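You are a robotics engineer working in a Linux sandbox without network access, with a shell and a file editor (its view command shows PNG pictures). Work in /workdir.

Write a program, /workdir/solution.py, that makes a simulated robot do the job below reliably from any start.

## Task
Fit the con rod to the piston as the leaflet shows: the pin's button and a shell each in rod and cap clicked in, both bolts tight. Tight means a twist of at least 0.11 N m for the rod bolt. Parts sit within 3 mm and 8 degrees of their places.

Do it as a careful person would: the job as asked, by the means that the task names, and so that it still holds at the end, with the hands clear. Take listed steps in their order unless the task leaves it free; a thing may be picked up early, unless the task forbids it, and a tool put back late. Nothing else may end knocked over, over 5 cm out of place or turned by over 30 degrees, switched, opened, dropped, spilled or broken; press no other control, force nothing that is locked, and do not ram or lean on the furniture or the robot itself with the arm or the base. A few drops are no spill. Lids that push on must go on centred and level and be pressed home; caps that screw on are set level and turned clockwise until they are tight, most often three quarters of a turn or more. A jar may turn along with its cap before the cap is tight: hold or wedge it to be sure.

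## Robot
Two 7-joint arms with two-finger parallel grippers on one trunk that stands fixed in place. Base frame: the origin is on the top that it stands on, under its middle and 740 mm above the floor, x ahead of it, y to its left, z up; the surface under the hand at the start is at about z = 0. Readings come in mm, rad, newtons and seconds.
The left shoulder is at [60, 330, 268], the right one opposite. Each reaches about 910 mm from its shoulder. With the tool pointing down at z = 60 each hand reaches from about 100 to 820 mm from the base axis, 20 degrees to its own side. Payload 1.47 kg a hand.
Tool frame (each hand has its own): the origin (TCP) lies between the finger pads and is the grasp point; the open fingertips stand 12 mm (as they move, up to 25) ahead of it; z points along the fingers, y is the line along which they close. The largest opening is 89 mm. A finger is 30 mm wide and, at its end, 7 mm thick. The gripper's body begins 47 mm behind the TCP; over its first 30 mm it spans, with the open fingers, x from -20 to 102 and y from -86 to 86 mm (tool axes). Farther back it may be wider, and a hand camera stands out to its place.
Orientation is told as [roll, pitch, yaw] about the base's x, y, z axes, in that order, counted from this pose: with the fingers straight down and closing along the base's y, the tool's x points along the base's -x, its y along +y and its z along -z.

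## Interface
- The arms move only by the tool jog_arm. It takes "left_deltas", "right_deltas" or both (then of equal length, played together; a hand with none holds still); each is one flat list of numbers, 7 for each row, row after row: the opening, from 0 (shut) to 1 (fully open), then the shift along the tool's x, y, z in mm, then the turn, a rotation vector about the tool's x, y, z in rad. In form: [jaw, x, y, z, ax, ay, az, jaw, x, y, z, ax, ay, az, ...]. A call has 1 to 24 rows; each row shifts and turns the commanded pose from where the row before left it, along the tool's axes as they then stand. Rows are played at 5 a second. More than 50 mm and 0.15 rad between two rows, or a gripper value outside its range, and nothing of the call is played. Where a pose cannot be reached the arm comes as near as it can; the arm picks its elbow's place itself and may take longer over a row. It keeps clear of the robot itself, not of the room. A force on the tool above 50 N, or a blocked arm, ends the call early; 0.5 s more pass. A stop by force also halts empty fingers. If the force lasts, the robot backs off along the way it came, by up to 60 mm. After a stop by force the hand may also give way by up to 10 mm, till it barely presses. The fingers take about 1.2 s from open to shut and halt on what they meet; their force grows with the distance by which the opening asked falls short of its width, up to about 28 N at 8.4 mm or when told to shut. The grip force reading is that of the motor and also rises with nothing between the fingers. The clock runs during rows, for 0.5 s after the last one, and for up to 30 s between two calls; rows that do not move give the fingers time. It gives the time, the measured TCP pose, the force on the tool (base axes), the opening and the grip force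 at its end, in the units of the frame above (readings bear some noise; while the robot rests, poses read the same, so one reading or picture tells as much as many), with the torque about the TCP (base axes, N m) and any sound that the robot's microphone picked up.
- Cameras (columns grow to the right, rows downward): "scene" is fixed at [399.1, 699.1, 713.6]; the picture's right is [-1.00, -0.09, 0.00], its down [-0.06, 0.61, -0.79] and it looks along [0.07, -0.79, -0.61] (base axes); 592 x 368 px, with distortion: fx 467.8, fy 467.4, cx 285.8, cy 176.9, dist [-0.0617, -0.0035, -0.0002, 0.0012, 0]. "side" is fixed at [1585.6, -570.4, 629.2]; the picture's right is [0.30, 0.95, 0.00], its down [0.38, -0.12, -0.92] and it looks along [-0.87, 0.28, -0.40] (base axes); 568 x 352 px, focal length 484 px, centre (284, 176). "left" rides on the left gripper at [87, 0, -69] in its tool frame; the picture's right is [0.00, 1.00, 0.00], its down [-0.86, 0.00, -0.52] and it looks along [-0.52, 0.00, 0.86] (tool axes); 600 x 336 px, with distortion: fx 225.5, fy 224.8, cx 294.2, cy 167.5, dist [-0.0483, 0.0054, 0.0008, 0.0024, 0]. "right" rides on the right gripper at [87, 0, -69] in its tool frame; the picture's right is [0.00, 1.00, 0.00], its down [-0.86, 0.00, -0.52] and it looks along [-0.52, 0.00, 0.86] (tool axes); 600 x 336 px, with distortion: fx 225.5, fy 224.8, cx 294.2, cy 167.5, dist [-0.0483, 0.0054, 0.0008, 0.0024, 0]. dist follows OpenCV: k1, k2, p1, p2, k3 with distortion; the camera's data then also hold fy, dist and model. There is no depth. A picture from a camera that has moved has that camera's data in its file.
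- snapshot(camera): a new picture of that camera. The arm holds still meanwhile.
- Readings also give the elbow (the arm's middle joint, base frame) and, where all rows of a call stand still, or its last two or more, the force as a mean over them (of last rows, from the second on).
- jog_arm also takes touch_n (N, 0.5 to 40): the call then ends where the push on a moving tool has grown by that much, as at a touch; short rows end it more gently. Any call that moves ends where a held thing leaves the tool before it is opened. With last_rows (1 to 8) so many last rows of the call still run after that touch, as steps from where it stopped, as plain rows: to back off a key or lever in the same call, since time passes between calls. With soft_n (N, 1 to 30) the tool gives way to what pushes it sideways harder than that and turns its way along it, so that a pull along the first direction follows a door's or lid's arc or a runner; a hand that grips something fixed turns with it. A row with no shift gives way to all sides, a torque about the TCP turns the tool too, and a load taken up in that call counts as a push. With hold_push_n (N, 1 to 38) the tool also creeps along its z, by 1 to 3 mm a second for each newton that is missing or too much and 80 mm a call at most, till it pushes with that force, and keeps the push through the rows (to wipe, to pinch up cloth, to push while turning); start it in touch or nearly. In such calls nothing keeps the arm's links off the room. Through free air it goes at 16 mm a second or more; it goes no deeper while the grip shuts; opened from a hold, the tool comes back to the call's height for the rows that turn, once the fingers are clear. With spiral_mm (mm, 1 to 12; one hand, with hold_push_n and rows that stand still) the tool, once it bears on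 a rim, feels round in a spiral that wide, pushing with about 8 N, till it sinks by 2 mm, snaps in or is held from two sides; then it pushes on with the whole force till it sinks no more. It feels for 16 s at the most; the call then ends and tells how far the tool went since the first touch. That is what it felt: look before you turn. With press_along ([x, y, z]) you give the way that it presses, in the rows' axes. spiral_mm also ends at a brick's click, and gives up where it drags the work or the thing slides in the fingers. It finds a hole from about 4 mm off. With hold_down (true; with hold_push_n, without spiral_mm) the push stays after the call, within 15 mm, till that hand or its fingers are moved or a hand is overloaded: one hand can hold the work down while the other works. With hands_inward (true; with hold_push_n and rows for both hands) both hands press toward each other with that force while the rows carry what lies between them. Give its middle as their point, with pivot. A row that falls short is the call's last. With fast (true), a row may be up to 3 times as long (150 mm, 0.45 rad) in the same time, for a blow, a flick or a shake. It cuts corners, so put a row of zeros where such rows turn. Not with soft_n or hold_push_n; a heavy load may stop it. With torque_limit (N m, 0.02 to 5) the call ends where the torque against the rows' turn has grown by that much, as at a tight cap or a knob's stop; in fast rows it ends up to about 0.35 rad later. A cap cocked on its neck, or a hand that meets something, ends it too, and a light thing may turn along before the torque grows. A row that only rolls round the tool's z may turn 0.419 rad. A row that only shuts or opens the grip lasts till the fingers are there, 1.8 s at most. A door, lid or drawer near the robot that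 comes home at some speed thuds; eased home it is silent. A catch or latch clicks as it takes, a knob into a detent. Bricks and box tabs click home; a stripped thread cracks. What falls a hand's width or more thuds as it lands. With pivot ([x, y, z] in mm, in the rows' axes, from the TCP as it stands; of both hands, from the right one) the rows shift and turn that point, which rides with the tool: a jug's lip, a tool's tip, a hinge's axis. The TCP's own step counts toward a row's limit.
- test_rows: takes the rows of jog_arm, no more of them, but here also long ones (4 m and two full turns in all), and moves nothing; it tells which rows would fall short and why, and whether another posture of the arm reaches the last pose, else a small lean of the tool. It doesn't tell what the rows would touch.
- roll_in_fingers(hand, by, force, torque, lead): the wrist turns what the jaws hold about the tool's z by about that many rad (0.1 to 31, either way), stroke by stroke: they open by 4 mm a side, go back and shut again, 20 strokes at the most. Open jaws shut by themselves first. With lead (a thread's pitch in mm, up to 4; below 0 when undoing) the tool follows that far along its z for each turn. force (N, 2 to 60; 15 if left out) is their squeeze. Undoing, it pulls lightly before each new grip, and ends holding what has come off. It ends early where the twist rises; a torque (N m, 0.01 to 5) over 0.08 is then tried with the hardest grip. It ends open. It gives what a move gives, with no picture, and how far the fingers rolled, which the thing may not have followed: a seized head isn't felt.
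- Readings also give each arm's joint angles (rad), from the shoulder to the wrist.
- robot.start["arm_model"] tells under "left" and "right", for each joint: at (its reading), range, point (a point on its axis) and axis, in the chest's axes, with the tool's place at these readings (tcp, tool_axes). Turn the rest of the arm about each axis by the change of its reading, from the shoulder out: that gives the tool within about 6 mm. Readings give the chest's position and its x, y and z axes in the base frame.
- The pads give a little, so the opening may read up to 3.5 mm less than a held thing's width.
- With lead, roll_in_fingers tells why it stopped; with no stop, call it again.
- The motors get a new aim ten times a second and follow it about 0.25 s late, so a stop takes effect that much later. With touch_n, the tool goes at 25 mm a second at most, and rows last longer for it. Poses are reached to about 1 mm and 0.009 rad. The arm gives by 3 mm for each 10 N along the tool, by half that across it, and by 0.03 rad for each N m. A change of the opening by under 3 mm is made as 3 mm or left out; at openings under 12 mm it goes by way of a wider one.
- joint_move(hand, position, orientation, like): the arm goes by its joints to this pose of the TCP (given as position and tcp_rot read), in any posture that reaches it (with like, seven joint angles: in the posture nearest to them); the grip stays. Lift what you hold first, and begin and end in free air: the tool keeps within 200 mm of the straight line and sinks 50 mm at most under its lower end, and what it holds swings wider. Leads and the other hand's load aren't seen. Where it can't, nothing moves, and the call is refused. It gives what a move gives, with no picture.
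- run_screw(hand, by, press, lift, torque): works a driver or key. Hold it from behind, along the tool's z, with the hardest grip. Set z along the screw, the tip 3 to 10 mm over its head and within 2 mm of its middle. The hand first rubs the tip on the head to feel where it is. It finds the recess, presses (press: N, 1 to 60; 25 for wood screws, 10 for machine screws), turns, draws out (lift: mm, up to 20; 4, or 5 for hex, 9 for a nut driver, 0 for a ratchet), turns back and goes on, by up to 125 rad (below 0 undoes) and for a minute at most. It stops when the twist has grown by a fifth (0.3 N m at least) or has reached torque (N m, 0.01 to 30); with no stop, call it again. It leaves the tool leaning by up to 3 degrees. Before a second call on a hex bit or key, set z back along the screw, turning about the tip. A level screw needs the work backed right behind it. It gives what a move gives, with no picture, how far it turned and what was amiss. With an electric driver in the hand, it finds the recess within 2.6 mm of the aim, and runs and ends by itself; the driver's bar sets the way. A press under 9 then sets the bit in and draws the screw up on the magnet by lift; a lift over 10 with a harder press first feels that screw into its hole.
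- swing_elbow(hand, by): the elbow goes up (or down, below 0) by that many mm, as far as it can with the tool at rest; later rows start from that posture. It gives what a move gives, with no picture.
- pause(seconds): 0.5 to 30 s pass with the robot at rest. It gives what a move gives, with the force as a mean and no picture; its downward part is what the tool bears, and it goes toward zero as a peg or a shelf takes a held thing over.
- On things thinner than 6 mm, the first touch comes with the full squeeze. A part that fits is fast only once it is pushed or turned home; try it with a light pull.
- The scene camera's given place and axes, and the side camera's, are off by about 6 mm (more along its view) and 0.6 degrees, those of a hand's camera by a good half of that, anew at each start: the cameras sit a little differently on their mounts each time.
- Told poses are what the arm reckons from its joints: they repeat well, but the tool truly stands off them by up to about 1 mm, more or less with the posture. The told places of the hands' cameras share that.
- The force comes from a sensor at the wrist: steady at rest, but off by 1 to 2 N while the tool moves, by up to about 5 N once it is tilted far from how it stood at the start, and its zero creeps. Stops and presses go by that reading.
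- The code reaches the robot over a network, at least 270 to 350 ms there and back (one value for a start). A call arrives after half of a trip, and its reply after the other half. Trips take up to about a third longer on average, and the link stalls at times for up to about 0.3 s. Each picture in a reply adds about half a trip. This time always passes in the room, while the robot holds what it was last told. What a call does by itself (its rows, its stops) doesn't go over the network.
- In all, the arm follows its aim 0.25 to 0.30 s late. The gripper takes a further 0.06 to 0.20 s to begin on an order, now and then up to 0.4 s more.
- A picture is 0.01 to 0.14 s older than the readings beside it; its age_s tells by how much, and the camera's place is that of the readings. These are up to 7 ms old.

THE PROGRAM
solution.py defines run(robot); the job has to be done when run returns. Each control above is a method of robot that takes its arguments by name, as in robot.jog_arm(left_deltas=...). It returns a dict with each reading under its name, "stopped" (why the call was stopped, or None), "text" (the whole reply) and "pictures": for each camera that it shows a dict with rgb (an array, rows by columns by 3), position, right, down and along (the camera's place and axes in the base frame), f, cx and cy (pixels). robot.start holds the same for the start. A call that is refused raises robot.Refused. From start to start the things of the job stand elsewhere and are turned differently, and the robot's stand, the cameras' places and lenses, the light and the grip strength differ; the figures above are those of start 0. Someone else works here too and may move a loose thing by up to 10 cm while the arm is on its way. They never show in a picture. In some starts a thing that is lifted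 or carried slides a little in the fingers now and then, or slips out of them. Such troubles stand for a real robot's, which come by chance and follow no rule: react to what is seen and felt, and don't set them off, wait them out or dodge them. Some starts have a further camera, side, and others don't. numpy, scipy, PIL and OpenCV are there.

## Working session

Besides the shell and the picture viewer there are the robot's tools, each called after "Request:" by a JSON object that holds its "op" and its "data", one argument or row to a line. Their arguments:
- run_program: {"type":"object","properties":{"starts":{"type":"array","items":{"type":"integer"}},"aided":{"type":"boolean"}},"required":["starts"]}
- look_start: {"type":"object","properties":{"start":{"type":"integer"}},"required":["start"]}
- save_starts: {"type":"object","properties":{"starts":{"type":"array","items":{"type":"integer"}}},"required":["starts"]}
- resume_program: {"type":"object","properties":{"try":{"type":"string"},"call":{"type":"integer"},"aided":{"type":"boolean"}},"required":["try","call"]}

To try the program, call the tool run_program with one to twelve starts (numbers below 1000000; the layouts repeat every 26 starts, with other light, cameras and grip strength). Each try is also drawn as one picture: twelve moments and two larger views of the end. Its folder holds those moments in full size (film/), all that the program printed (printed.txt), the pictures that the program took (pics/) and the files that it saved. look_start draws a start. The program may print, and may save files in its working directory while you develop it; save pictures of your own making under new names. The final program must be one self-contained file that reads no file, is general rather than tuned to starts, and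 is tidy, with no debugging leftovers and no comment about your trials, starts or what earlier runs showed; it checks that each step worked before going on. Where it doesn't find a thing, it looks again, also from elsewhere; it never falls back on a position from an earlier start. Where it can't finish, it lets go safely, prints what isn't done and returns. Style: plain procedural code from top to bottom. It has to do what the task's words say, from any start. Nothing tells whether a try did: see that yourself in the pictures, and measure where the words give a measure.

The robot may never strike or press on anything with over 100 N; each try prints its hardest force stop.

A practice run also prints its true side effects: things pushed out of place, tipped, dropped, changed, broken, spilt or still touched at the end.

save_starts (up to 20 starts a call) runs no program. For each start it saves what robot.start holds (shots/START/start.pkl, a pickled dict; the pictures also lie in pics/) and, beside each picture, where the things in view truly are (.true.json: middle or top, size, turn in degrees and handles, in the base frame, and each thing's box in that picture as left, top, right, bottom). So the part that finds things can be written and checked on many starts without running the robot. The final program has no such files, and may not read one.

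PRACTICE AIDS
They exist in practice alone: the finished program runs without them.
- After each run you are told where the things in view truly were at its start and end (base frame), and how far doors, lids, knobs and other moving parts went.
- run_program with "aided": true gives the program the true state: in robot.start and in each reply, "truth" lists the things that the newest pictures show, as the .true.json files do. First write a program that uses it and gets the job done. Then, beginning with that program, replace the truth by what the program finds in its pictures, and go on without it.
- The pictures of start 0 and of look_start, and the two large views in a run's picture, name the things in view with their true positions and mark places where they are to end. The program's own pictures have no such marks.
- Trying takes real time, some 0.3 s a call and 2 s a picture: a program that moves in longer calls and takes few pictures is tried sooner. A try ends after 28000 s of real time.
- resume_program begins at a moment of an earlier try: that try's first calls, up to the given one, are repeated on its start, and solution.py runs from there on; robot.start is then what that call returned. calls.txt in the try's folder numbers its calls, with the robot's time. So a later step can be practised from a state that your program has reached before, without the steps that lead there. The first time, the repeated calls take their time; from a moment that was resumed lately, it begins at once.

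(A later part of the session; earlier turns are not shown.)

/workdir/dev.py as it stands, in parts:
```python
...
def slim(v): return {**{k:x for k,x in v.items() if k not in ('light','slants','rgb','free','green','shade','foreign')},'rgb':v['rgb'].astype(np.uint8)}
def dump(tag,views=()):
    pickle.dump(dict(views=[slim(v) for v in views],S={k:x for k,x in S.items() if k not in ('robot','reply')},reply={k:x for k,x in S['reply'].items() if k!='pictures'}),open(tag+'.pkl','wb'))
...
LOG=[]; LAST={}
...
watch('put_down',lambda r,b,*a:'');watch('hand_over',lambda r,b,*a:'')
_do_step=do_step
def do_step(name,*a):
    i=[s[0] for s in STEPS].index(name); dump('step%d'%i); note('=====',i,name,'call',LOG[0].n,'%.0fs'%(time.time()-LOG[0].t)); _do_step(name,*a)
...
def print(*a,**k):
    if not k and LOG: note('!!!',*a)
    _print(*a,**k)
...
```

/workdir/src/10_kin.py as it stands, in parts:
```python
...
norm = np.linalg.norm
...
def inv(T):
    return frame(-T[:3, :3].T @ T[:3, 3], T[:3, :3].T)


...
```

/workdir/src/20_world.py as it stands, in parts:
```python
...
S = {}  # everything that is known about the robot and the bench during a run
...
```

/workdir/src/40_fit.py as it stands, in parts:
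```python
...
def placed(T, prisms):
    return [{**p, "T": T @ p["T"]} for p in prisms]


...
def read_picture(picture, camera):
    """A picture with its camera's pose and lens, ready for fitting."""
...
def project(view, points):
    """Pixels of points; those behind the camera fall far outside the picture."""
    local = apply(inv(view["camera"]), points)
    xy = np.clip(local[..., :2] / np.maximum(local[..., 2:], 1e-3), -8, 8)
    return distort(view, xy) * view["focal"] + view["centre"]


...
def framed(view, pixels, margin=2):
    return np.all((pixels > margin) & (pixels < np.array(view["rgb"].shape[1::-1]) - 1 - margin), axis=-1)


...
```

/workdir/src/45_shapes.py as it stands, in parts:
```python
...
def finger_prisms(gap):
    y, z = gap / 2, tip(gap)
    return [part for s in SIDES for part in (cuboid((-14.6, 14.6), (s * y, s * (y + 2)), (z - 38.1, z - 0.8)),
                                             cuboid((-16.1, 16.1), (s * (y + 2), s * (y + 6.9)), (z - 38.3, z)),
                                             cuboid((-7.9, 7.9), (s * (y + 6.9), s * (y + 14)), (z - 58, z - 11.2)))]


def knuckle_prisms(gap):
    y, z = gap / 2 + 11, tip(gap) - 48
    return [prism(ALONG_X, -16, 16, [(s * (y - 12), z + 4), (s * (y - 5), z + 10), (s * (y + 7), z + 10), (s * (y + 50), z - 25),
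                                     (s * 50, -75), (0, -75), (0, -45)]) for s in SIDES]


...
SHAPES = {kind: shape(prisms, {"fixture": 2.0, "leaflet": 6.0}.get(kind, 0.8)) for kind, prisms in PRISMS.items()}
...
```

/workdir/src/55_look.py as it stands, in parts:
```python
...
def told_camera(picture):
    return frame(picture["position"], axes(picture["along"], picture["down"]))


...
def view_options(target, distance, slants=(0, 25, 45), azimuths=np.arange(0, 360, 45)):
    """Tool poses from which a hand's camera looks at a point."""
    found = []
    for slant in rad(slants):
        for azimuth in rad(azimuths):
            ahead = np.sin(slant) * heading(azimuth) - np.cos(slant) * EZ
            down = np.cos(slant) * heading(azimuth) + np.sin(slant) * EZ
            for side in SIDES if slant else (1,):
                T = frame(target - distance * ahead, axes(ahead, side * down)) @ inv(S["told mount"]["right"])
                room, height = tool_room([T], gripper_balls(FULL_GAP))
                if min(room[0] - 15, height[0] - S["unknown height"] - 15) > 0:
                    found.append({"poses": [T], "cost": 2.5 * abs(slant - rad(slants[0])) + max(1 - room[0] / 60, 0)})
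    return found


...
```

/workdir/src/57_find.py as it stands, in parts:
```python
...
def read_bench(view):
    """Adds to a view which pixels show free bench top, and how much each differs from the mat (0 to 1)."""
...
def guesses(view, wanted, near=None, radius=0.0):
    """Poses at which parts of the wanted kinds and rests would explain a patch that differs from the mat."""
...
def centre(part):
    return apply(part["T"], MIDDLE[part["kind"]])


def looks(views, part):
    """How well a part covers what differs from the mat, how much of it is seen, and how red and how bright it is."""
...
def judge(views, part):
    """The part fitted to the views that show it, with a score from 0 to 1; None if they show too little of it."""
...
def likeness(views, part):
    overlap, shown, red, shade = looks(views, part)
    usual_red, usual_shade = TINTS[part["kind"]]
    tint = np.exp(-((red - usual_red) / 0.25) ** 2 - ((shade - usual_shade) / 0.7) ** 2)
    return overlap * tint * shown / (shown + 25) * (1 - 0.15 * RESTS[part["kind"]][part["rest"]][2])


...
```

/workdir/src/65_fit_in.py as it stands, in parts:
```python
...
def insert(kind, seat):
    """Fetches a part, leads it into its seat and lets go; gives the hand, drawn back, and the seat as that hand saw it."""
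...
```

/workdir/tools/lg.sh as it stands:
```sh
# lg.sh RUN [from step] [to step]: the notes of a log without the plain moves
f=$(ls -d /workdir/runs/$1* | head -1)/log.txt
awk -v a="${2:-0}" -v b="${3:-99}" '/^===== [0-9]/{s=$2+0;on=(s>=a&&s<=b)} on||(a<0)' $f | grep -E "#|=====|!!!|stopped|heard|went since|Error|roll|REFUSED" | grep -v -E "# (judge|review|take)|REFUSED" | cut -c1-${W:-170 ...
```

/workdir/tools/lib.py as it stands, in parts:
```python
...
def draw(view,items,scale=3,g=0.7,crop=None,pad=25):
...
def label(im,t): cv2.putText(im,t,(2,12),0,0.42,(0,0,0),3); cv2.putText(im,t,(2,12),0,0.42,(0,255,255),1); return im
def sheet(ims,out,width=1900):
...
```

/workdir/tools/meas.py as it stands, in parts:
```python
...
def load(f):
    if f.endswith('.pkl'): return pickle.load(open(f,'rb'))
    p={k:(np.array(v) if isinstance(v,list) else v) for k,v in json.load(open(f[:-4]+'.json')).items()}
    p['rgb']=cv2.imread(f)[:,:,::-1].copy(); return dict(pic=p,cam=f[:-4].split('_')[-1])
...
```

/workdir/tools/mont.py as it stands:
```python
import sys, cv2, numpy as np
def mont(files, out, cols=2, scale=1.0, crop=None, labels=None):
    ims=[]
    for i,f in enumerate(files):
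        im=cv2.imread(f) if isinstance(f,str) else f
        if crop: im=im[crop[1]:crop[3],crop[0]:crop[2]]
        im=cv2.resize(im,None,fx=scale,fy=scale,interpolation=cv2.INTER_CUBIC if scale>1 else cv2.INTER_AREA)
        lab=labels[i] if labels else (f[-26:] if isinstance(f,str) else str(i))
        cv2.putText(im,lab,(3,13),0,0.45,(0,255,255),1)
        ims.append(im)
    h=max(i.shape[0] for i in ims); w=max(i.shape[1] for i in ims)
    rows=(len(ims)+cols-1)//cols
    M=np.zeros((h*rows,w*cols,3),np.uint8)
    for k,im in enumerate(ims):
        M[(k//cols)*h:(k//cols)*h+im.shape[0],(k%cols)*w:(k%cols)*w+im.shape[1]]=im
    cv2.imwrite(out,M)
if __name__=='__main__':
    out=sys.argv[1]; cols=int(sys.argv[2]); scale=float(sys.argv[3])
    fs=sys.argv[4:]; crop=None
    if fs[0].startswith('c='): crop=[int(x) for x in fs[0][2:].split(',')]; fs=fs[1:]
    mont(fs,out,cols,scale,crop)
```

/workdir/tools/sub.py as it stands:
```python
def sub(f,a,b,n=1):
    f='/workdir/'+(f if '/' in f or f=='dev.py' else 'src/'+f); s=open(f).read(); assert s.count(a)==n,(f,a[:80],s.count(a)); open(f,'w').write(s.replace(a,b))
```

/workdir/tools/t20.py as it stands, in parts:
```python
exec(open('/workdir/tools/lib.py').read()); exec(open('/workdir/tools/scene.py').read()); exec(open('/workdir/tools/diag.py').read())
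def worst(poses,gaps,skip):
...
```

```bash
cd /workdir && sh tools/lg.sh 024_start2 | sed 's/stopped in row/row/' 
```

```text
===== 0 the rod in the piston call 34 51s
  # examine rod [-0.1 -0.1 -0.1 -0. -0.2 -0.1] TRUE [ 1.4 0.7 -0.2] tilt 90/90 [0.5 0.5 0.51 0.51] 
  # fetch right 1.7 [ 0.61 0.61 -0.5 ] 18s
  # examine rod [ 3.8 -0.1 5.3 0.1 1.7 -0.2] TRUE [ -1.3  0.1 -24.1] tilt 3/2 [0.25 0.24 0.4 0.24] 4s
  # refresh [0.38 0.57 0.02] pis: [0.0 0.1 0.0 0.0 0.0 -0.1] [0.46 0.46] 
  # examine rod [ 0. -0.  0. -0. -0.1 -0. ] TRUE [-1. -0.2 1.4] tilt 2/0 [0.43 0.43 0.44 0.43] 
  # refresh [0.3 0.51 0.11] pis: [0.1 0.1 0.0 0.0 0.0 -0.2] [0.43 0.43] 
62 jog_a r r: 17 touc: 6 [436.8 -270.1 129.3] f [0.5 -0.4 -3.7] g 26.7 row 14 right hand: touch 
  # examine rod [-0.1 -0. -0. -0. -0.8 -0. ] TRUE [-0.8 -0.1 0.9] tilt 0/1 [0.37 0.37 0.37 0.37] 
  # refresh [0.53 0.17 0.29] pis: [0.1 0.1 0.0 0.0 0.0 -0.0] [0.41 0.41] 
70 jog_a r r: 17 touc: 6 [436.7 -271.0 127.5] f [0.0 -1.8 -3.2] g 26.7 row 16 right hand: touch 
  # examine rod [-0.1 -0.1 -0.  0.1 -0.9 -0.2] TRUE [-1.6 -0.3 1.9] tilt 0/1 [0.36 0.37 0.37 0.38] 
  # refresh [ 0.54 0.27 -0.11] pis: [0.2 0.1 0.0 0.0 0.0 0.0] [0.41 0.4 ] 
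78 jog_a r r: 17 touc: 6 [436.5 -270.3 128.8] f [-0.7 -1.2 -3.5] g 26.7 row 15 right hand: touch 
!!! the rod in the piston: the rod did not go into its seat; trying again
  # fetch right 1.1 [ 0.61 0.61 -0.51] 
  # examine rod [-0. -0.  0. -0. -0.8 -0. ] TRUE [-1.1 -0.3 1.1] tilt 0/1 [0.4 0.4 0.43 0.42] 
  # refresh [0.59 0.54 0.23] pis: [0.1 0.1 0.0 0.0 0.0 0.1] [0.45 0.45] 
89 jog_a r r: 17 touc: 6 [435.7 -270.7 131.5] f [-0.6 -2.3 -3.1] g 27.3 row 14 right hand: touch 
  # examine rod [ 6.  0.1 6.1 -0.2 1.5 0.5] TRUE [ -0.1 -1. -25.5] tilt 2/2 [0.21 0.27 0.43 0.43] 4s
  # refresh [ 0.62 0.8 -0.05] pis: [0.2 0.2 0.0 0.0 0.0 -0.3] [0.44 0.44] 
  # examine rod [ 0. 0. 0. -0. 0. -0.] TRUE [-0.1 0.1 -0.5] tilt 0/0 [0.4 0.41 0.41 0.41] 
  # refresh [0.61 0.52 0.24] pis: [0.2 0.2 0.0 0.0 0.0 -0.2] [0.4 0.4] 
103 jog_a r r: 17 touc: 6 [435.3 -270.5 128.8] f [-0.1 -1.1 -3.2] g 27.5 row 17 right hand: touch 
  # insert rod [-0.5  0.11 -0.71 0.09 0.14 -0.05] 26s
  # refresh [-0.11 0.72 -0.34] pis: [0.2 0.1 0.0 0.0 0.0 -0.3] [0.4 0.4] 
  # inspect rod [ 0.5 -0.3 -0.5 -0.1  0.3 179.6] TRUE [-0.7 -0.6 0.2] tilt 0/0 [0.4 0.4 0.43] 
===== 1 the pin call 106 134s
!!! the pin: the part is not where it was; trying again
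  # examine pin [ 0.1 0.2 0.1 -0.  0.1 -0.1] TRUE [ 0.4 -0.4 -0.3] tilt 90/90 [0.41 0.41 0.31 0.34] 
  # fetch right 0.0 [ 0.01 -0.62 -0.79] 11s
  # examine pin [-0.2 0.1 -0.2 0.2 1.5 0.4] TRUE [ 0.7 -0.2 -0.2] tilt 89/89 [0.37 0.38 0.34 0.25] 
  # refresh [-0.14 -0.8  0.02] pis: [0.2 0.1 0.0 0.0 0.0 0.2] rod: [0.6 -0.3 193.4 -0.2 -0.1 -0.0] [0.56 0.56] 
  # insert pin [ 0.34 0.62 21.47 -0.01 0.3  0.04] 22s
  # refresh [-0.11 -0.64 -0.34] pis: [0.1 0.0 0.0 0.0 0.0 -0.3] rod: [0.4 -0.2 193.5 -0.2 0.1 -0.3] [0.37 0.37] 
141 jog_a r r: 7 touc: 8 [493.9 -214.1 53.6] f [1.4 0.4 0.5] g 0.0 row 6 right hand: touch 
  # press 0.5983804640545118 right 8s
===== 2 the pins button call 142 171s
  # examine button [ 0.1 0.1 0.1 -0. -0.  0. ] TRUE [-0.2 1. -0.7] tilt 0/0 [0.45 0.45 0.45 0.45] 
  # fetch right 0.3 [-0.26 -0.75 -0.61] 11s
  # examine button [-0.1 -0.1 -0.1 0.  0. -0. ] TRUE [ 0.1 -0.3 -26. ] tilt 90/90 [0.31 0.31 0.3 0.3 ] 3s
  # refresh [ 0.1 -0.77 0.23] pis: [0.1 0.2 0.0 0.0 0.0 -0.5] rod: [0.3 -0.2 193.5 -0.2 0.2 -0.4] [0.48 0.48] 
  # insert button [-0.27 -0.3  2.3  0.59 0.06 0.2 ] 25s
  # refresh [-0.29 -0.45 -0.2 ] pis: [0.1 0.3 0.0 0.0 0.0 -0.4] rod: [0.2 -0.3 193.5 -0.2 0.3 -0.5] [0.38 0.39] 
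178 jog_a r r: 8 touc: 12 [501.1 -206.1 62.4] f [2.7 1.1 -1.5] g 0.0 row 7 right hand: touch [heard: snap] 
  # press 1.5817090582843711 right 8s
===== 3 the first dowel call 180 204s
  # examine dowel [ 0.4 -0.  0.3 -0.  0.1 -0. ] TRUE [-1.3 -0.3 0.3] tilt 0/0 [0.52 0.55 0.56 0.57] 
  # fetch right 0.2 [ 0.01 -0.  -1. ] 11s
  # examine dowel [-0.1 -0. -0.1 -0. -0.1 -0. ] TRUE [ 0.5 0.5 -0.2] tilt 1/0 [0.33 0.35 0.36 0.38] 
  # refresh [-0.03 -0.63 -0.8 ] pis: [0.1 0.2 0.0 0.0 0.0 -0.4] rod: [-0.1 0.3 193.6 -0.1 0.2 0.2] [0.54 0.54] 
199 jog_a r r: 8 touc: 4 [476.4 -278.9 222.5] f [0.8 -0.7 0.9] g 11.9 row 8 right hand: touch 
  # insert dowel [ 0.1 -0.74 1.15 -0.06 0.22 -0.17] 20s
  # refresh [-0.16 -0.36 -1.12] pis: [0.1 0.2 0.0 0.0 0.0 -0.4] rod: [-0.2 0.3 193.5 -0.2 0.1 0.0] [0.54 0.54] 
  # inspect dowel [-0.1 -0.3 0.  0.9 0.8 0.2] TRUE [0.3 0.2 0.5] tilt 1/1 [0.54 0.54 0.49] 
===== 4 the second dowel call 202 225s
  # examine dowel [-0. -0.1 -0.  0.1 -0.2 0. ] TRUE [-0.8 -0.6 0.1] tilt 0/0 [0.55] 
  # fetch right 0.1 [ 0.01 0.01 -1. ] 12s
  # examine dowel [ 0.1 0.1 0.1 -0.1 -0.1 -0. ] TRUE [-0.1 -0.7 -0.5] tilt 1/0 [0.32 0.34 0.36 0.34] 
  # refresh [ 0.12 -0.26 -0.69] pis: [0.1 0.2 0.0 0.0 0.0 -0.3] rod: [-0.2 0.3 193.6 -0.1 -0.0 0.1] [0.57 0.57] 
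224 jog_a r r: 8 touc: 4 [428.4 -230.8 226.8] f [0.6 -0.3 0.6] g 11.6 row 7 right hand: touch 
225 jog_a r r: 2 hold: 6 spir: 2.5 pres: [-0.01 -0.0 1.0] [430.4 -230.5 222.0] f [0.1 -0.6 1.4] g 11.6 row 2 right hand: it sank and bears again or is held fro
  # insert dowel [-0.91 -1.69 0.48 0.59 -0.3  0.55] 29s
  # refresh [ 0.13 -0.67 -0.27] pis: [0.2 0.2 0.0 0.0 0.0 -0.2] rod: [-0.5 -0.6 193.5 -0.2 -0.0 -0.0] [0.55 0.55] 
  # inspect dowel [ 0.5 0.4 -1.  1. -0.3 0.1] TRUE [-0.1 -0.9 1.5] tilt 0/1 [0.55 0.55 0.41] 
===== 5 the shell in the rod call 228 256s
  # examine copper shell [ 0.4 0.2 0.4 -0.1 -0.8 -0.2] TRUE [-0.5 -0.7 -1.4] tilt 0/1 [0.65] 
  # fetch right 0.1 [ 0.01 -0.01 -1. ] 9s
  # examine copper shell [-0.  0.1 -0. -0.  0.1 -0. ] TRUE [-0.4 -1.2 -0.9] tilt 0/0 [0.67] 
  # refresh [ 0.03 -0.23 -0.75] pis: [0.1 0.2 0.0 0.0 0.0 0.0] rod: [-0.6 -0.6 193.4 -0.2 -0.0 0.0] [0.66 0.66] 
246 jog_a r r: 13 touc: 4 [452.8 -255.3 198.3] f [-0.2 -0.3 0.9] g 21.9 row 13 right hand: touch 
  # insert copper shell [-0.05 0.55 3.18 -0.06 0.02 -0.23] 19s
  # refresh [-0.06 -0.29 -0.46] pis: [0.1 0.2 0.0 0.0 0.0 -0.5] rod: [-0.5 -1.1 193.4 -0.3 -0.0 0.5] [0.65 0.65] 
255 jog_a r r: 14 touc: 30 [453.9 -254.4 200.7] f [-0.6 0.2 2.8] g 0.0 row 9 right hand: touch [heard: snap] 
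  # press 0.1119978190123802 right 10s
===== 6 the shell in the cap call 257 285s
  # examine bright shell [-0. -0.1 -0.  0. -0.3 -0. ] TRUE [-0. -0.9 -1.3] tilt 0/0 [0.55 0.53 0.55 0.53] 
  # fetch right 0.1 [-0.18 0.25 -0.95] 10s
  # examine bright shell [-0.1 -0. -0.  0. -0.5 0. ] TRUE [-0.6 -1. -0.7] tilt 0/1 [0.42 0.41 0.41 0.41] 
275 jog_a r r: 13 touc: 4 [542.1 -146.9 39.6] f [0.2 -0.1 1.4] g 21.9 row 13 right hand: touch 
  # insert bright shell [-0.51 -0.11 1.28 -0.19 -0.18 0.29] 18s
286 jog_a r r: 14 touc: 30 [541.9 -144.8 40.8] f [0.9 -1.7 2.2] g 0.0 row 8 right hand: touch [heard: snap] 
  # press -0.11966665116666805 right 8s
===== 7 the cap on the rod call 288 311s
  # examine lined cap [ 0. -0. -0.1 0.  0.1 0.2] TRUE [0.5 0.9 0.2] tilt 0/0 [0.67] 
  # examine lined cap [-0.1 -0. -0.2 -0. -0.1 -0. ] TRUE [-0.4 0.4 0.4] tilt 88/88 [0.63] 
  # examine lined cap [ 0.1 -0.1 0.  0. -0.3 0.1] TRUE [-0.2 -0.5 0.2] tilt 88/89 [0.42 0.42 0.42 0.42] 
  # hand_over  21s
  # fetch right 0.2 [ 0.01 -0.  -1. ] 35s
  # examine lined cap [ 1.3 -0.  2.  0.1 3.1 -0. ] TRUE [ 0.2 -1.1 -25.6] tilt 177/3 [0.39 0.55 0.55 0.56] 4s
  # refresh [ 0.16 -0.22 -0.24] pis: [0.2 0.2 0.0 0.0 0.0 -0.4] rod: [-0.6 -0.5 193.4 -0.3 0.0 -0.2] [0.65 0.65] 
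329 jog_a r r: 10 touc: 7 [452.2 -254.4 240.8] f [0.4 -1.3 -1.7] g 24.0 row 10 right hand: touch 
  # insert lined cap [-0.71 -0.19 0.89 -0.12 -0.12 0.04] 52s
  # refresh [ 0.06 0.28 -0.11] pis: [0.2 0.2 0.0 0.0 0.0 -0.2] rod: [-0.7 -0.5 193.3 -0.3 0.0 -0.3] [0.54 0.54] 
  # inspect lined cap [  0.5  0.1  0.9  0.2  0.8 -179.8] TRUE [ 0.2 -0.6 -0.2] tilt 180/0 [0.54 0.54 0.57] 
===== 8 the first bolt call 332 364s
  # examine bolt [ 0.1 -0.  0.1 -0.1 -0.1 0.1] TRUE [ 0.4 0.3 -1.1] tilt 85/85 [0.63] 
  # fetch right 0.2 [ 0.57 -0.58 -0.58] 11s
  # examine bolt [-0.  0. -0. -0. -0.1 0. ] TRUE [ 1.1 0.1 -1.3] tilt 0/0 [0.5 0.54 0.54 0.54] 
  # refresh [ 0.06 0.43 -0.24] pis: [0.2 0.2 0.0 0.0 0.0 -0.2] rod: [-0.7 -0.5 193.3 -0.3 0.0 -0.3] lin: [-0.1 -0.6 194.1 0.1 0.2 -0.2] [0.6 0.6] 
  # insert bolt [ 0.31 0.24 22.15 -0.12 -0.08 0.12] 24s
  # refresh [0.37 0.06 0.23] pis: [0.2 0.2 0.0 0.0 0.0 -0.2] rod: [-0.5 -0.5 193.2 -0.3 0.1 -0.2] lin: [0.2 -0.6 193.5 0.1 0.4 0.1] [0.56 0.55] 
  # inspect bolt [ 0.  0.3  6.6  0.1 -0.2 -90.3] TRUE [-0.4 -0.7 0.7] tilt 0/0 [0.56 0.55 0.58] 
===== 9 the second bolt call 358 390s
  # examine bolt [ 0. -0.  0.  0.1 -0.7 0.2] TRUE [-0.1 -1. -0. ] tilt 85/84 [0.44 0.47 0.49 0.48] 
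  # fetch right 0.3 [ 0.22 0.79 -0.57] 11s
  # examine bolt [ 0.  0. -0. -0. -0.1 -0.1] TRUE [ 0.7 -0.1 -0.3] tilt 1/0 [0.32 0.36 0.37 0.37] 
  # refresh [-0.37 -0.05 -0.01] pis: [0.2 0.2 0.0 0.0 0.0 -0.1] rod: [-0.3 -0.0 193.2 -0.2 -0.1 0.0] lin: [0.2 -0.9 193.5 0.2 0.4 0.2] [0.55 0.55] 
  # insert bolt [-0.03 -0.88 21.68 -0.  0.09 -0.25] 24s
  # refresh [-0.06 -0.44 0.33] pis: [0.2 0.5 0.0 0.0 0.0 0.0] rod: [-0.1 -0.3 193.3 -0.3 -0.3 -0.1] lin: [0.0 -0.7 193.6 0.2 0.4 0.2] [0.53 0.52] 
  # inspect bolt [ 0.3 -0.5 5.1 0.1 -0.2 30. ] TRUE [-0.7 -0.  2.5] tilt 0/0 [0.53 0.52 0.52] 
===== 10 tightening the first bolt call 381 415s
  # refresh [-0.29 -0.26 0.19] pis: [0.1 0.4 0.0 0.0 0.0 0.1] rod: [-0.1 -0.3 193.4 -0.5 -0.2 -0.3] lin: [0.1 -0.7 193.7 0.2 0.3 0.4] [0.52 0.52] 
391 roll_ r by: 20 forc: 15 torq: 0.16 lead: 1.25 [475.1 -278.8 262.5] f [0.4 -0.1 0.5] g 24.0 [fingers rolled: 20.001 strokes: 7] 
392 roll_ r by: 20 forc: 15 torq: 0.16 lead: 1.25 [475.6 -279.8 261.8] f [0.9 -0.4 0.5] g 21.9 [fingers rolled: 15.708 strokes: 6] 
393 roll_ r by: 20 forc: 15 torq: 0.16 lead: 1.25 [476.2 -280.3 261.4] f [0.3 -0.4 0.2] g 21.9 the twist at the wrist rose to the torque asked for [fingers rolled: 1.92 s
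!!! tightening the first bolt: the bolt -1 is not tight yet the twist at the wrist rose to the torque asked for; trying again
  # refresh [-0.17 -0.37 -0.27] pis: [0.1 0.0 0.0 0.0 0.0 -0.2] rod: [-0.2 0.0 193.4 -0.6 -0.0 -0.2] lin: [-0.2 -0.5 193.7 0.0 0.3 0.0] [0.51 0.5 ] 
403 roll_ r by: 20 forc: 15 torq: 0.16 lead: 1.25 [476.6 -278.9 254.9] f [0.5 -0.1 0.3] g 21.9 the twist at the wrist rose to the torque asked for [fingers rolled: 0.017 
===== 11 tightening the second bolt call 405 544s
  # refresh [-0.44 -0.16 -0.31] pis: [0.1 -0.1 0.0 0.0 0.0 -0.4] rod: [-0.0 0.4 193.5 -0.7 -0.1 0.0] lin: [-0.1 -0.4 193.7 0.0 0.4 -0.7] [0.52 0.52] 
414 roll_ r by: 20 forc: 15 torq: 0.16 lead: 1.25 [428.0 -230.8 259.4] f [0.8 -0.7 0.1] g 24.0 [fingers rolled: 19.897 strokes: 7] 
415 roll_ r by: 20 forc: 15 torq: 0.16 lead: 1.25 [427.7 -230.6 258.2] f [0.8 -0.1 0.0] g 21.9 [fingers rolled: 15.708 strokes: 6] 
416 roll_ r by: 20 forc: 15 torq: 0.16 lead: 1.25 [428.5 -230.5 257.4] f [1.0 -0.1 -0.1] g 21.9 the twist at the wrist rose to the torque asked for [fingers rolled: 1.92 
===== end 646s
```

```bash
cd /workdir && awk '/^===== 2/{on=1} on' runs/024_start0/log.txt | grep -v "joint" | head -50 | cut -c1-150
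```

```text
===== 2 the pins button call 107 147s
112 jog_a r r: 2 [397.4 -19.3 147.7] f [0.0 -0.7 0.2] g 40.0  
113 snapshot right
  # review [but0 59 bol0 44 cap0 25 bol0 25 cop0 25 bri0 25 dow0 25 dow0 19] 
114 jog_a r r: 4 [397.3 -19.3 86.8] f [-0.1 -0.8 0.1] g 40.0  
115 snapshot right
  # review [bol0 44 cap0 25 bol0 25 cop0 25 bri0 25 dow0 25 but1 19 dow0 19] 
!!! the pins button: the button is not where it was; trying again
123 jog_a l l: 2 [344.5 27.9 146.3] f [0.2 -0.1 -0.3] g 27.1  
124 snapshot left
  # review [bol0 56 cap0 25 bol0 25 cop0 25 bri0 25 dow0 25 but0 20 dow0 19] 
!!! the pins button: the part is not where it was; trying again
132 jog_a r r: 2 [340.5 22.9 147.9] f [0.1 -0.9 0.0] g 40.0  
133 snapshot right
  # review [cap0 25 bol0 25 bol0 25 cop0 25 bri0 25 but0 26 dow0 25 dow0 19] 
134 jog_a r r: 4 [336.9 26.1 87.1] f [0.0 -0.9 -0.1] g 40.0  
135 snapshot right
  # judge button 0.26 [343.39 31.   9.73] [ 0.41 1.05 -0.1 ] 0.0 [0.34 0.35] 
136 jog_a r r: 1 [337.7 27.4 87.1] f [0.0 -1.0 0.3] g 40.0  
137 jog_a r r: 13 touc: 5 [337.5 27.3 38.0] f [0.1 -1.1 0.2] g 40.0  
138 jog_a r r: 2 [337.2 28.3 40.2] f [-0.7 -2.6 7.0] g 14.5  
139 jog_a r r: 2 [336.2 29.1 41.9] f [0.2 -1.0 0.1] g 39.6  
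140 jog_a r r: 6 [338.8 25.3 143.8] f [0.1 -0.6 0.1] g 39.6  
!!! the pins button: the fingers did not get hold of the button; trying again
142 jog_a r r: 2 [337.3 26.1 147.9] f [-0.1 -0.9 -0.1] g 39.6  
143 snapshot right
  # review [cap0 25 bol0 25 bol0 25 cop0 25 bri0 25 but0 28 dow0 25 dow0 19] 
144 jog_a r r: 3 [338.7 28.4 87.8] f [-0.2 -0.5 -0.5] g 39.6  
145 snapshot right
  # judge button 0.29 [344.97 31.77  9.43] [-0.02 -0.35 -0.51] 1.9 [0.33 0.38] 
146 jog_a r r: 1 [339.5 28.6 87.9] f [-0.3 -1.1 0.1] g 39.6  
147 jog_a r r: 13 touc: 5 [339.2 28.5 37.8] f [0.0 -0.6 0.1] g 39.6  
148 jog_a r r: 2 [338.9 29.4 40.4] f [-0.5 -1.2 6.7] g 14.5  
149 jog_a r r: 2 [338.2 30.6 42.2] f [0.1 -0.8 0.0] g 39.6  
150 jog_a r r: 6 [340.7 26.0 142.9] f [-0.2 -0.9 -0.1] g 39.6  
!!! the pins button: the fingers did not get hold of the button; trying again
152 jog_a r r: 2 [339.0 28.9 148.2] f [0.1 -0.9 0.0] g 39.6  
153 snapshot right
  # review [cap0 25 bol0 25 bol0 25 cop0 25 bri0 25 but0 28 dow0 25 dow0 19] 
154 jog_a r r: 4 [339.1 28.8 87.5] f [0.1 -0.9 0.2] g 39.6  
155 snapshot right
  # judge button 0.28 [345.18 32.23  9.82] [ 0.06 0.06 -0.09] 0.0 [0.36 0.36] 
156 jog_a r r: 1 [338.9 28.8 87.7] f [0.0 -0.8 0.2] g 39.6  
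157 jog_a r r: 13 touc: 5 [339.0 28.4 38.3] f [-0.2 -0.7 0.3] g 39.6  
158 jog_a r r: 2 [338.8 29.4 40.6] f [-0.4 -0.9 5.6] g 14.5  
159 jog_a r r: 2 [338.1 29.8 42.0] f [0.1 -0.9 -0.1] g 40.0  
160 jog_a r r: 6 [340.3 27.1 144.8] f [0.2 -0.9 -0.1] g 40.0  
!!! the pins button: the fingers did not get hold of the button; trying again
162 jog_a r r: 2 [339.0 28.8 147.2] f [0.2 -0.9 -0.2] g 40.0  
163 snapshot right
```

```bash
cd /workdir/runs/024_start0/dbg && ls | tail -12 | tr '\n' ' '; python3 ../../../tools/mont.py /workdir/v/a.png 5 0.8 135_judge.png 145_judge.png 155_judge.png ../../024_start2/dbg/0[4-9]*_examine.png; python3 - <<'E'
import json,glob
for f in sorted(glob.glob('/workdir/runs/024_start0/pics/*.json'))[-3:]: print(f, open(f).read()[:200])
E
```

```text
064_refresh.png 072_inspect.png 072_refresh.png 077_judge.png 083_examine.png 089_examine.png 089_refresh.png 101_refresh.png 135_judge.png 145_judge.png 155_judge.png 169_judge.png /workdir/runs/024_start0/pics/204_right.json {"position": [349.6, 34.8, 257.9], "right": [0.4983, -0.8669, -0.0015], "down": [-0.8415, -0.4832, -0.2414], "along": [0.2085, 0.1216, -0.9704], "f": 225.5, "cx": 294.2, "cy": 167.5, "fy": 224.8, "dis
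/workdir/runs/024_start0/pics/208_right.json {"position": [276.9, 126.3, 190.7], "right": [0.8131, 0.5822, 0.0027], "down": [0.4227, -0.5936, 0.6848], "along": [0.4003, -0.5556, -0.7287], "f": 225.5, "cx": 294.2, "cy": 167.5, "fy": 224.8, "dist"
/workdir/runs/024_start0/pics/210_right.json {"position": [274.8, 125.1, 129.7], "right": [0.8021, 0.5972, -0.0025], "down": [0.436, -0.5827, 0.6859], "along": [0.4082, -0.5513, -0.7277], "f": 225.5, "cx": 294.2, "cy": 167.5, "fy": 224.8, "dist"
```

View /workdir/v/a.png

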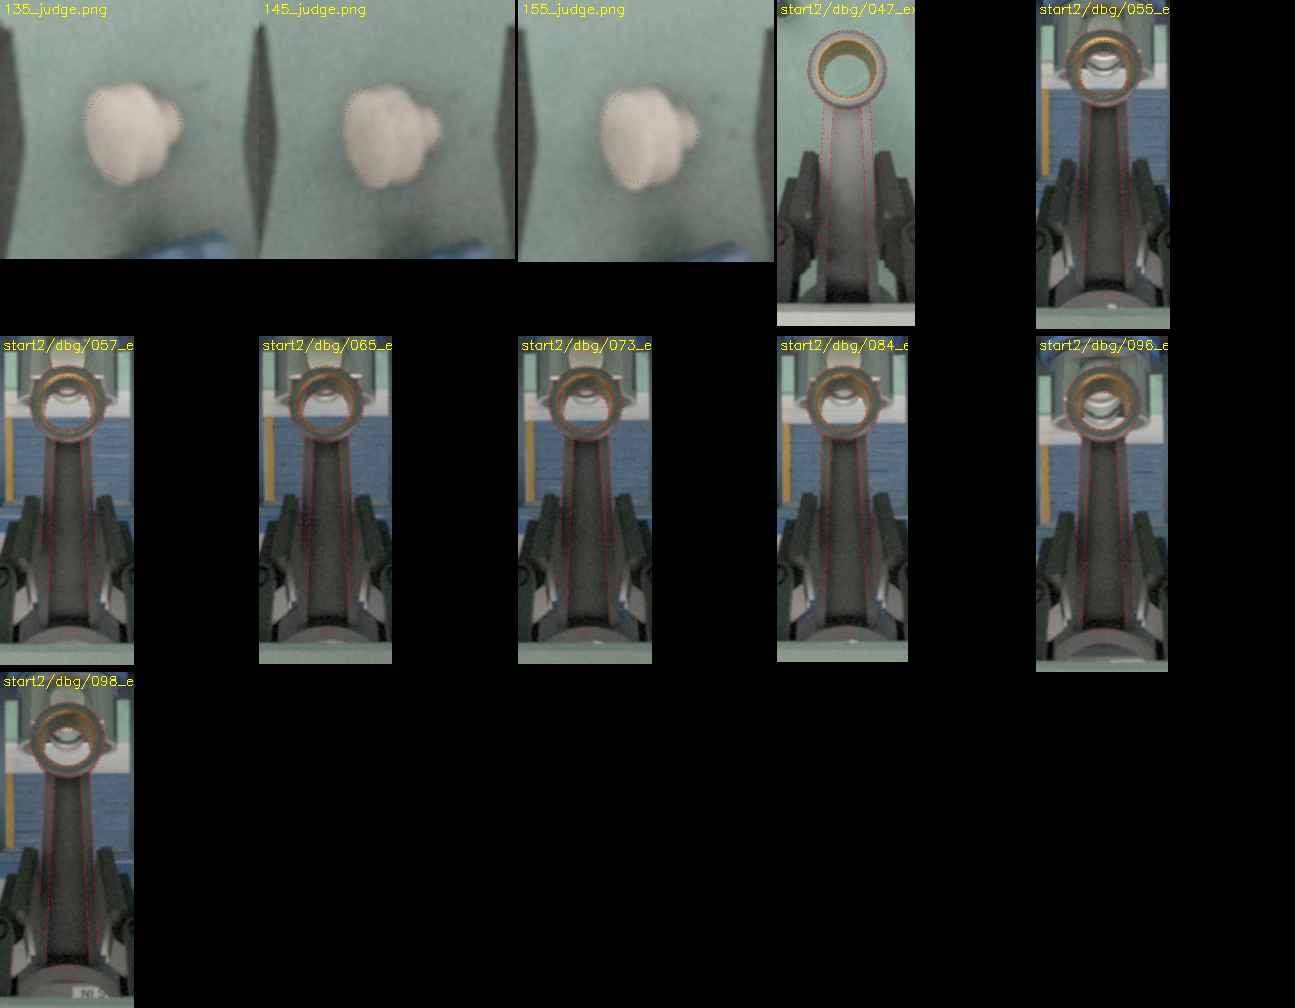

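```bash
cd /workdir && python3 - <<'E'
import sys; sys.path.insert(0,'tools')
from sub import sub
sub('dev.py',"_do_step=do_step\n","""VIEWS=[]
_look=look
def look(hand):
    v=_look(hand); m=slim(v); m['rgb']=cv2.imencode('.png',m['rgb'])[1]
    os.makedirs('views',exist_ok=True); pickle.dump(dict(view=m,truth=LAST.get('truth'),S={k:x for k,x in S.items() if k not in ('robot','reply')},reply={k:x for k,x in S['reply'].items() if k!='pictures'}),open('views/%03d.pkl'%LOG[0].n,'wb')); return v
_do_step=do_step
""")
E
cat > tools/rv.py <<'E'
import pickle,json,sys,os,glob,time
exec(open('/workdir/tools/lib.py').read().replace('[1-5]*','[1-7]*'))
def rdir(run): return sorted(glob.glob(f'/workdir/runs/{run}*'))[0]
def rv(run,n,state=True):
    d=pickle.load(open(f'{rdir(run)}/views/{n:03d}.pkl','rb')); m=d['view']; rgb=cv2.imdecode(m['rgb'],1)
    if state: S.clear(); S.update(d['S']); S['reply']=d['reply']
    v=read_picture(dict(rgb=rgb,f=m['focal'][0],fy=m['focal'][1],cx=m['centre'][0],cy=m['centre'][1],dist=m['dist']),m['camera'])
    return {**m,**v,'truth':d['truth']}
def old(run,name,gap):
    r=rdir(run); d=pickle.load(open(r+'/end.pkl','rb')); S.update(d['S']); S['reply']=d['reply']
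    p=json.load(open(f'{r}/pics/{name}.json')); p['rgb']=cv2.imread(f'{r}/pics/{name}.png')[:,:,::-1]; h=name.split('_')[1]
    tool=told_camera(p)@inv(S['told mount'][h]); v=read_picture(p,tool@S['mount'][h])
    v.update(hand=h,tool=tool,gap=gap,gripper=placed(tool,finger_prisms(gap)+knuckle_prisms(gap)),arms=np.zeros((0,4))); return v
E
ls runs/024_start0/pics/*.png | tail -16 | xargs -n1 basename | tr '\n' ' '
cat > tools/t21.py <<'E'
exec(open('/workdir/tools/rv.py').read())
names=[os.path.basename(f)[:-4] for f in sorted(glob.glob(rdir('024_start0')+'/pics/*.png'))][-13:]
ims=[]
for n in names:
    v=old('024_start0',n,40); p=project(v,np.array([345,30,9.]))
    if not framed(v,p,20): continue
    x,y=p.astype(int); im=cv2.resize(v['rgb'][y-26:y+26,x-26:x+26,::-1].astype(np.uint8),None,fx=6,fy=6,interpolation=cv2.INTER_CUBIC); ims.append(label(im,n))
sheet(ims,'/workdir/v/a.png',1600)
E
python3 tools/t21.py
```

```text
106_right.png 113_right.png 120_right.png 134_right.png 148_right.png 150_right.png 161_left.png 171_right.png 173_right.png 182_right.png 184_right.png 193_right.png 195_right.png 204_right.png 208_right.png 210_right.png 
```

View /workdir/v/a.png

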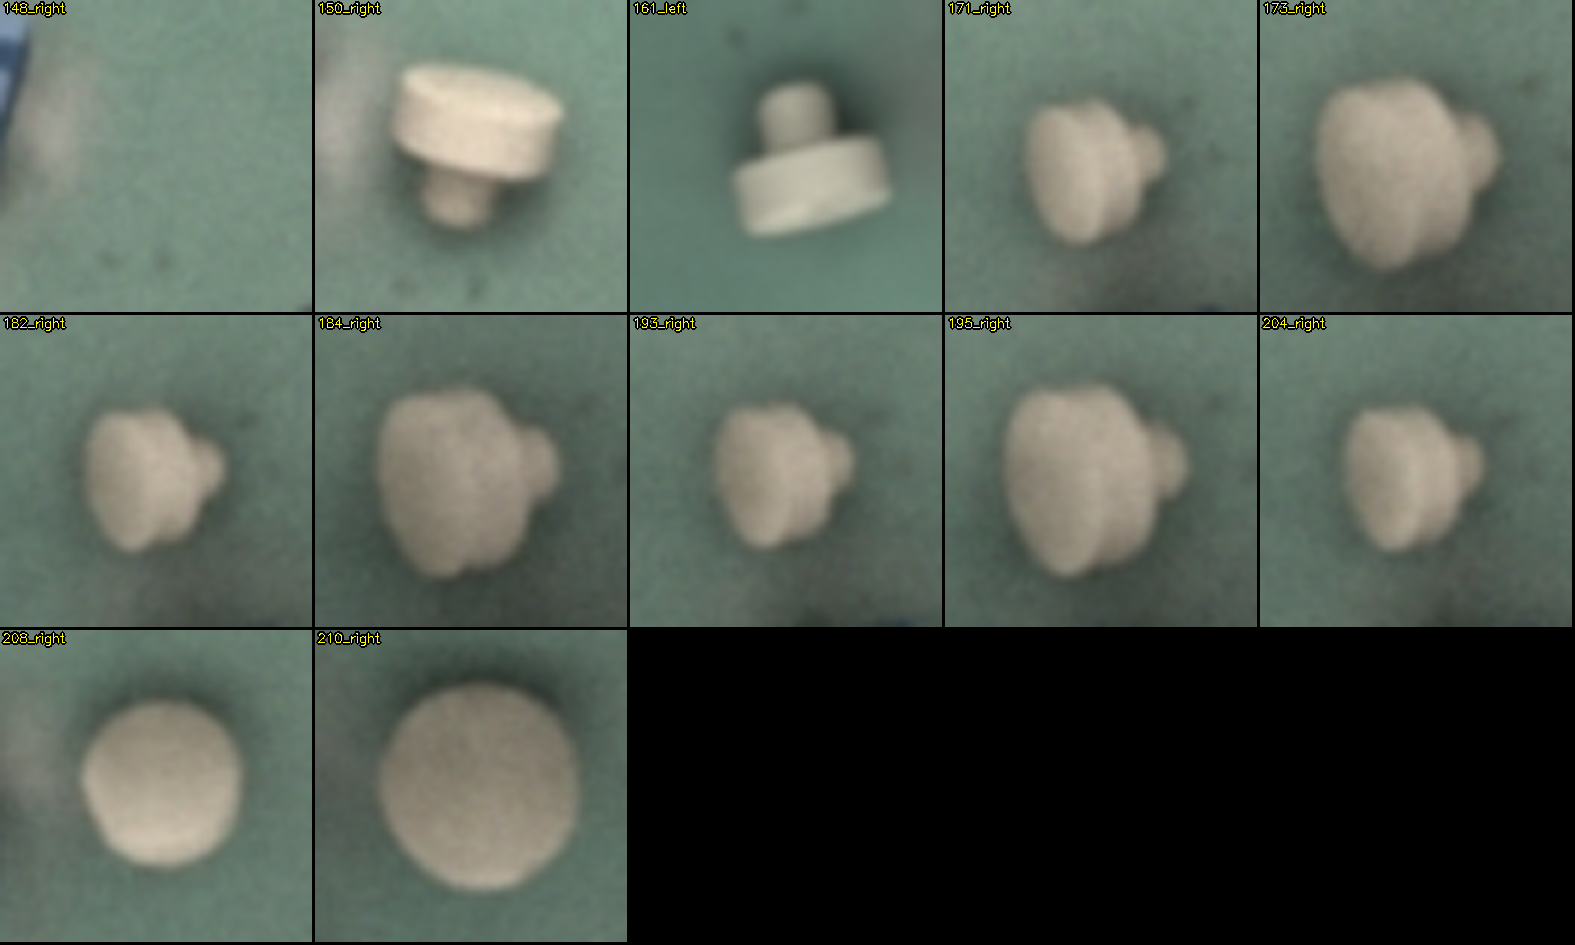

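```bash
cd /workdir && cat > tools/t21.py <<'E'
exec(open('/workdir/tools/rv.py').read())
ims=[]
for n in ('150_right','161_left','171_right','173_right','208_right'):
    v=read_bench(old('024_start0',n,40)); c=np.array([345,30,9.])
    for g in guesses(v,[('button',r) for r in range(3)],c,10):
        if norm(centre(g)-c)>25: continue
        j=judge([v],g); print(n,g['rest'],'ov %.2f like %.2f'%(g['overlap'],likeness([v],g)),g['T'][:3,2],'-> %.2f'%j['score'],j['T'][:3,2],centre(j),np.array(looks([v],j)))
        if g['rest']==2: ims+=[draw(v,[(SHAPES['button'],x['T'],[])],5,pad=8) for x in (g,j)]
sheet(ims,'/workdir/v/a.png',1600)
E
python3 tools/t21.py
```

```text
150_right 0 ov 0.71 like 0.66 [0. 0. 1.] -> 0.19 [0. 0. 1.] [345.82  28.99   9.98] [  0.73 645.7    0.03   0.22]
150_right 1 ov 0.70 like 0.64 [ 0. -0. -1.] -> 0.20 [-0.09  0.11 -0.99] [341.9   30.38   9.48] [  0.71 554.43   0.04   0.24]
150_right 2 ov 0.74 like 0.66 [ 0.84 -0.    0.54] -> 0.23 [0.84 0.04 0.54] [339.93  30.62   9.39] [  0.78 603.62   0.04   0.24]
161_left 0 ov 0.77 like 0.70 [0. 0. 1.] -> 0.20 [0. 0. 1.] [346.79  24.68   9.91] [  0.71 569.95  -0.02   0.28]
161_left 1 ov 0.77 like 0.69 [ 0. -0. -1.] -> 0.17 [ 0. -0. -1.] [343.6   29.2    9.92] [  0.71 511.4   -0.01   0.29]
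161_left 2 ov 0.81 like 0.73 [ 0.84 -0.    0.54] -> 0.21 [0.84 0.01 0.54] [340.02  27.71   9.44] [  0.82 541.78  -0.02   0.29]
171_right 0 ov 0.77 like 0.69 [0. 0. 1.] -> 0.26 [0. 0. 1.] [343.68  30.85   9.98] [  0.75 400.     0.04   0.28]
171_right 1 ov 0.72 like 0.62 [ 0. -0. -1.] -> 0.18 [-0. -0. -1.] [342.87  31.    10.  ] [  0.73 374.     0.04   0.3 ]
171_right 2 ov 0.78 like 0.66 [0.81 0.22 0.54] -> 0.22 [0.82 0.18 0.54] [339.38  30.44   9.44] [  0.77 404.     0.04   0.29]
173_right 0 ov 0.82 like 0.76 [0. 0. 1.] -> 0.28 [0. 0. 1.] [343.83  31.71   9.93] [  0.82 718.13   0.04   0.35]
173_right 1 ov 0.77 like 0.68 [ 0. -0. -1.] -> 0.21 [ 0. -0. -1.] [343.06  31.69   9.97] [  0.76 642.19   0.05   0.37]
173_right 2 ov 0.81 like 0.71 [-0.59  0.59  0.54] -> 0.38 [-0.61  0.58  0.54] [345.52  29.3    9.44] [  0.8  685.33   0.04   0.36]
208_right 0 ov 0.77 like 0.72 [0. 0. 1.] -> 0.41 [0. 0. 1.] [341.95  34.77   9.87] [  0.76 546.15   0.04   0.36]
208_right 1 ov 0.76 like 0.62 [ 0. -0. -1.] -> 0.29 [-0. -0. -1.] [345.98  29.36  10.01] [  0.71 498.88   0.05   0.36]
208_right 2 ov 0.79 like 0.68 [-0.81  0.22  0.54] -> 0.38 [-0.8   0.24  0.54] [347.59  31.79   9.45] [  0.76 537.15   0.04   0.36]
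```

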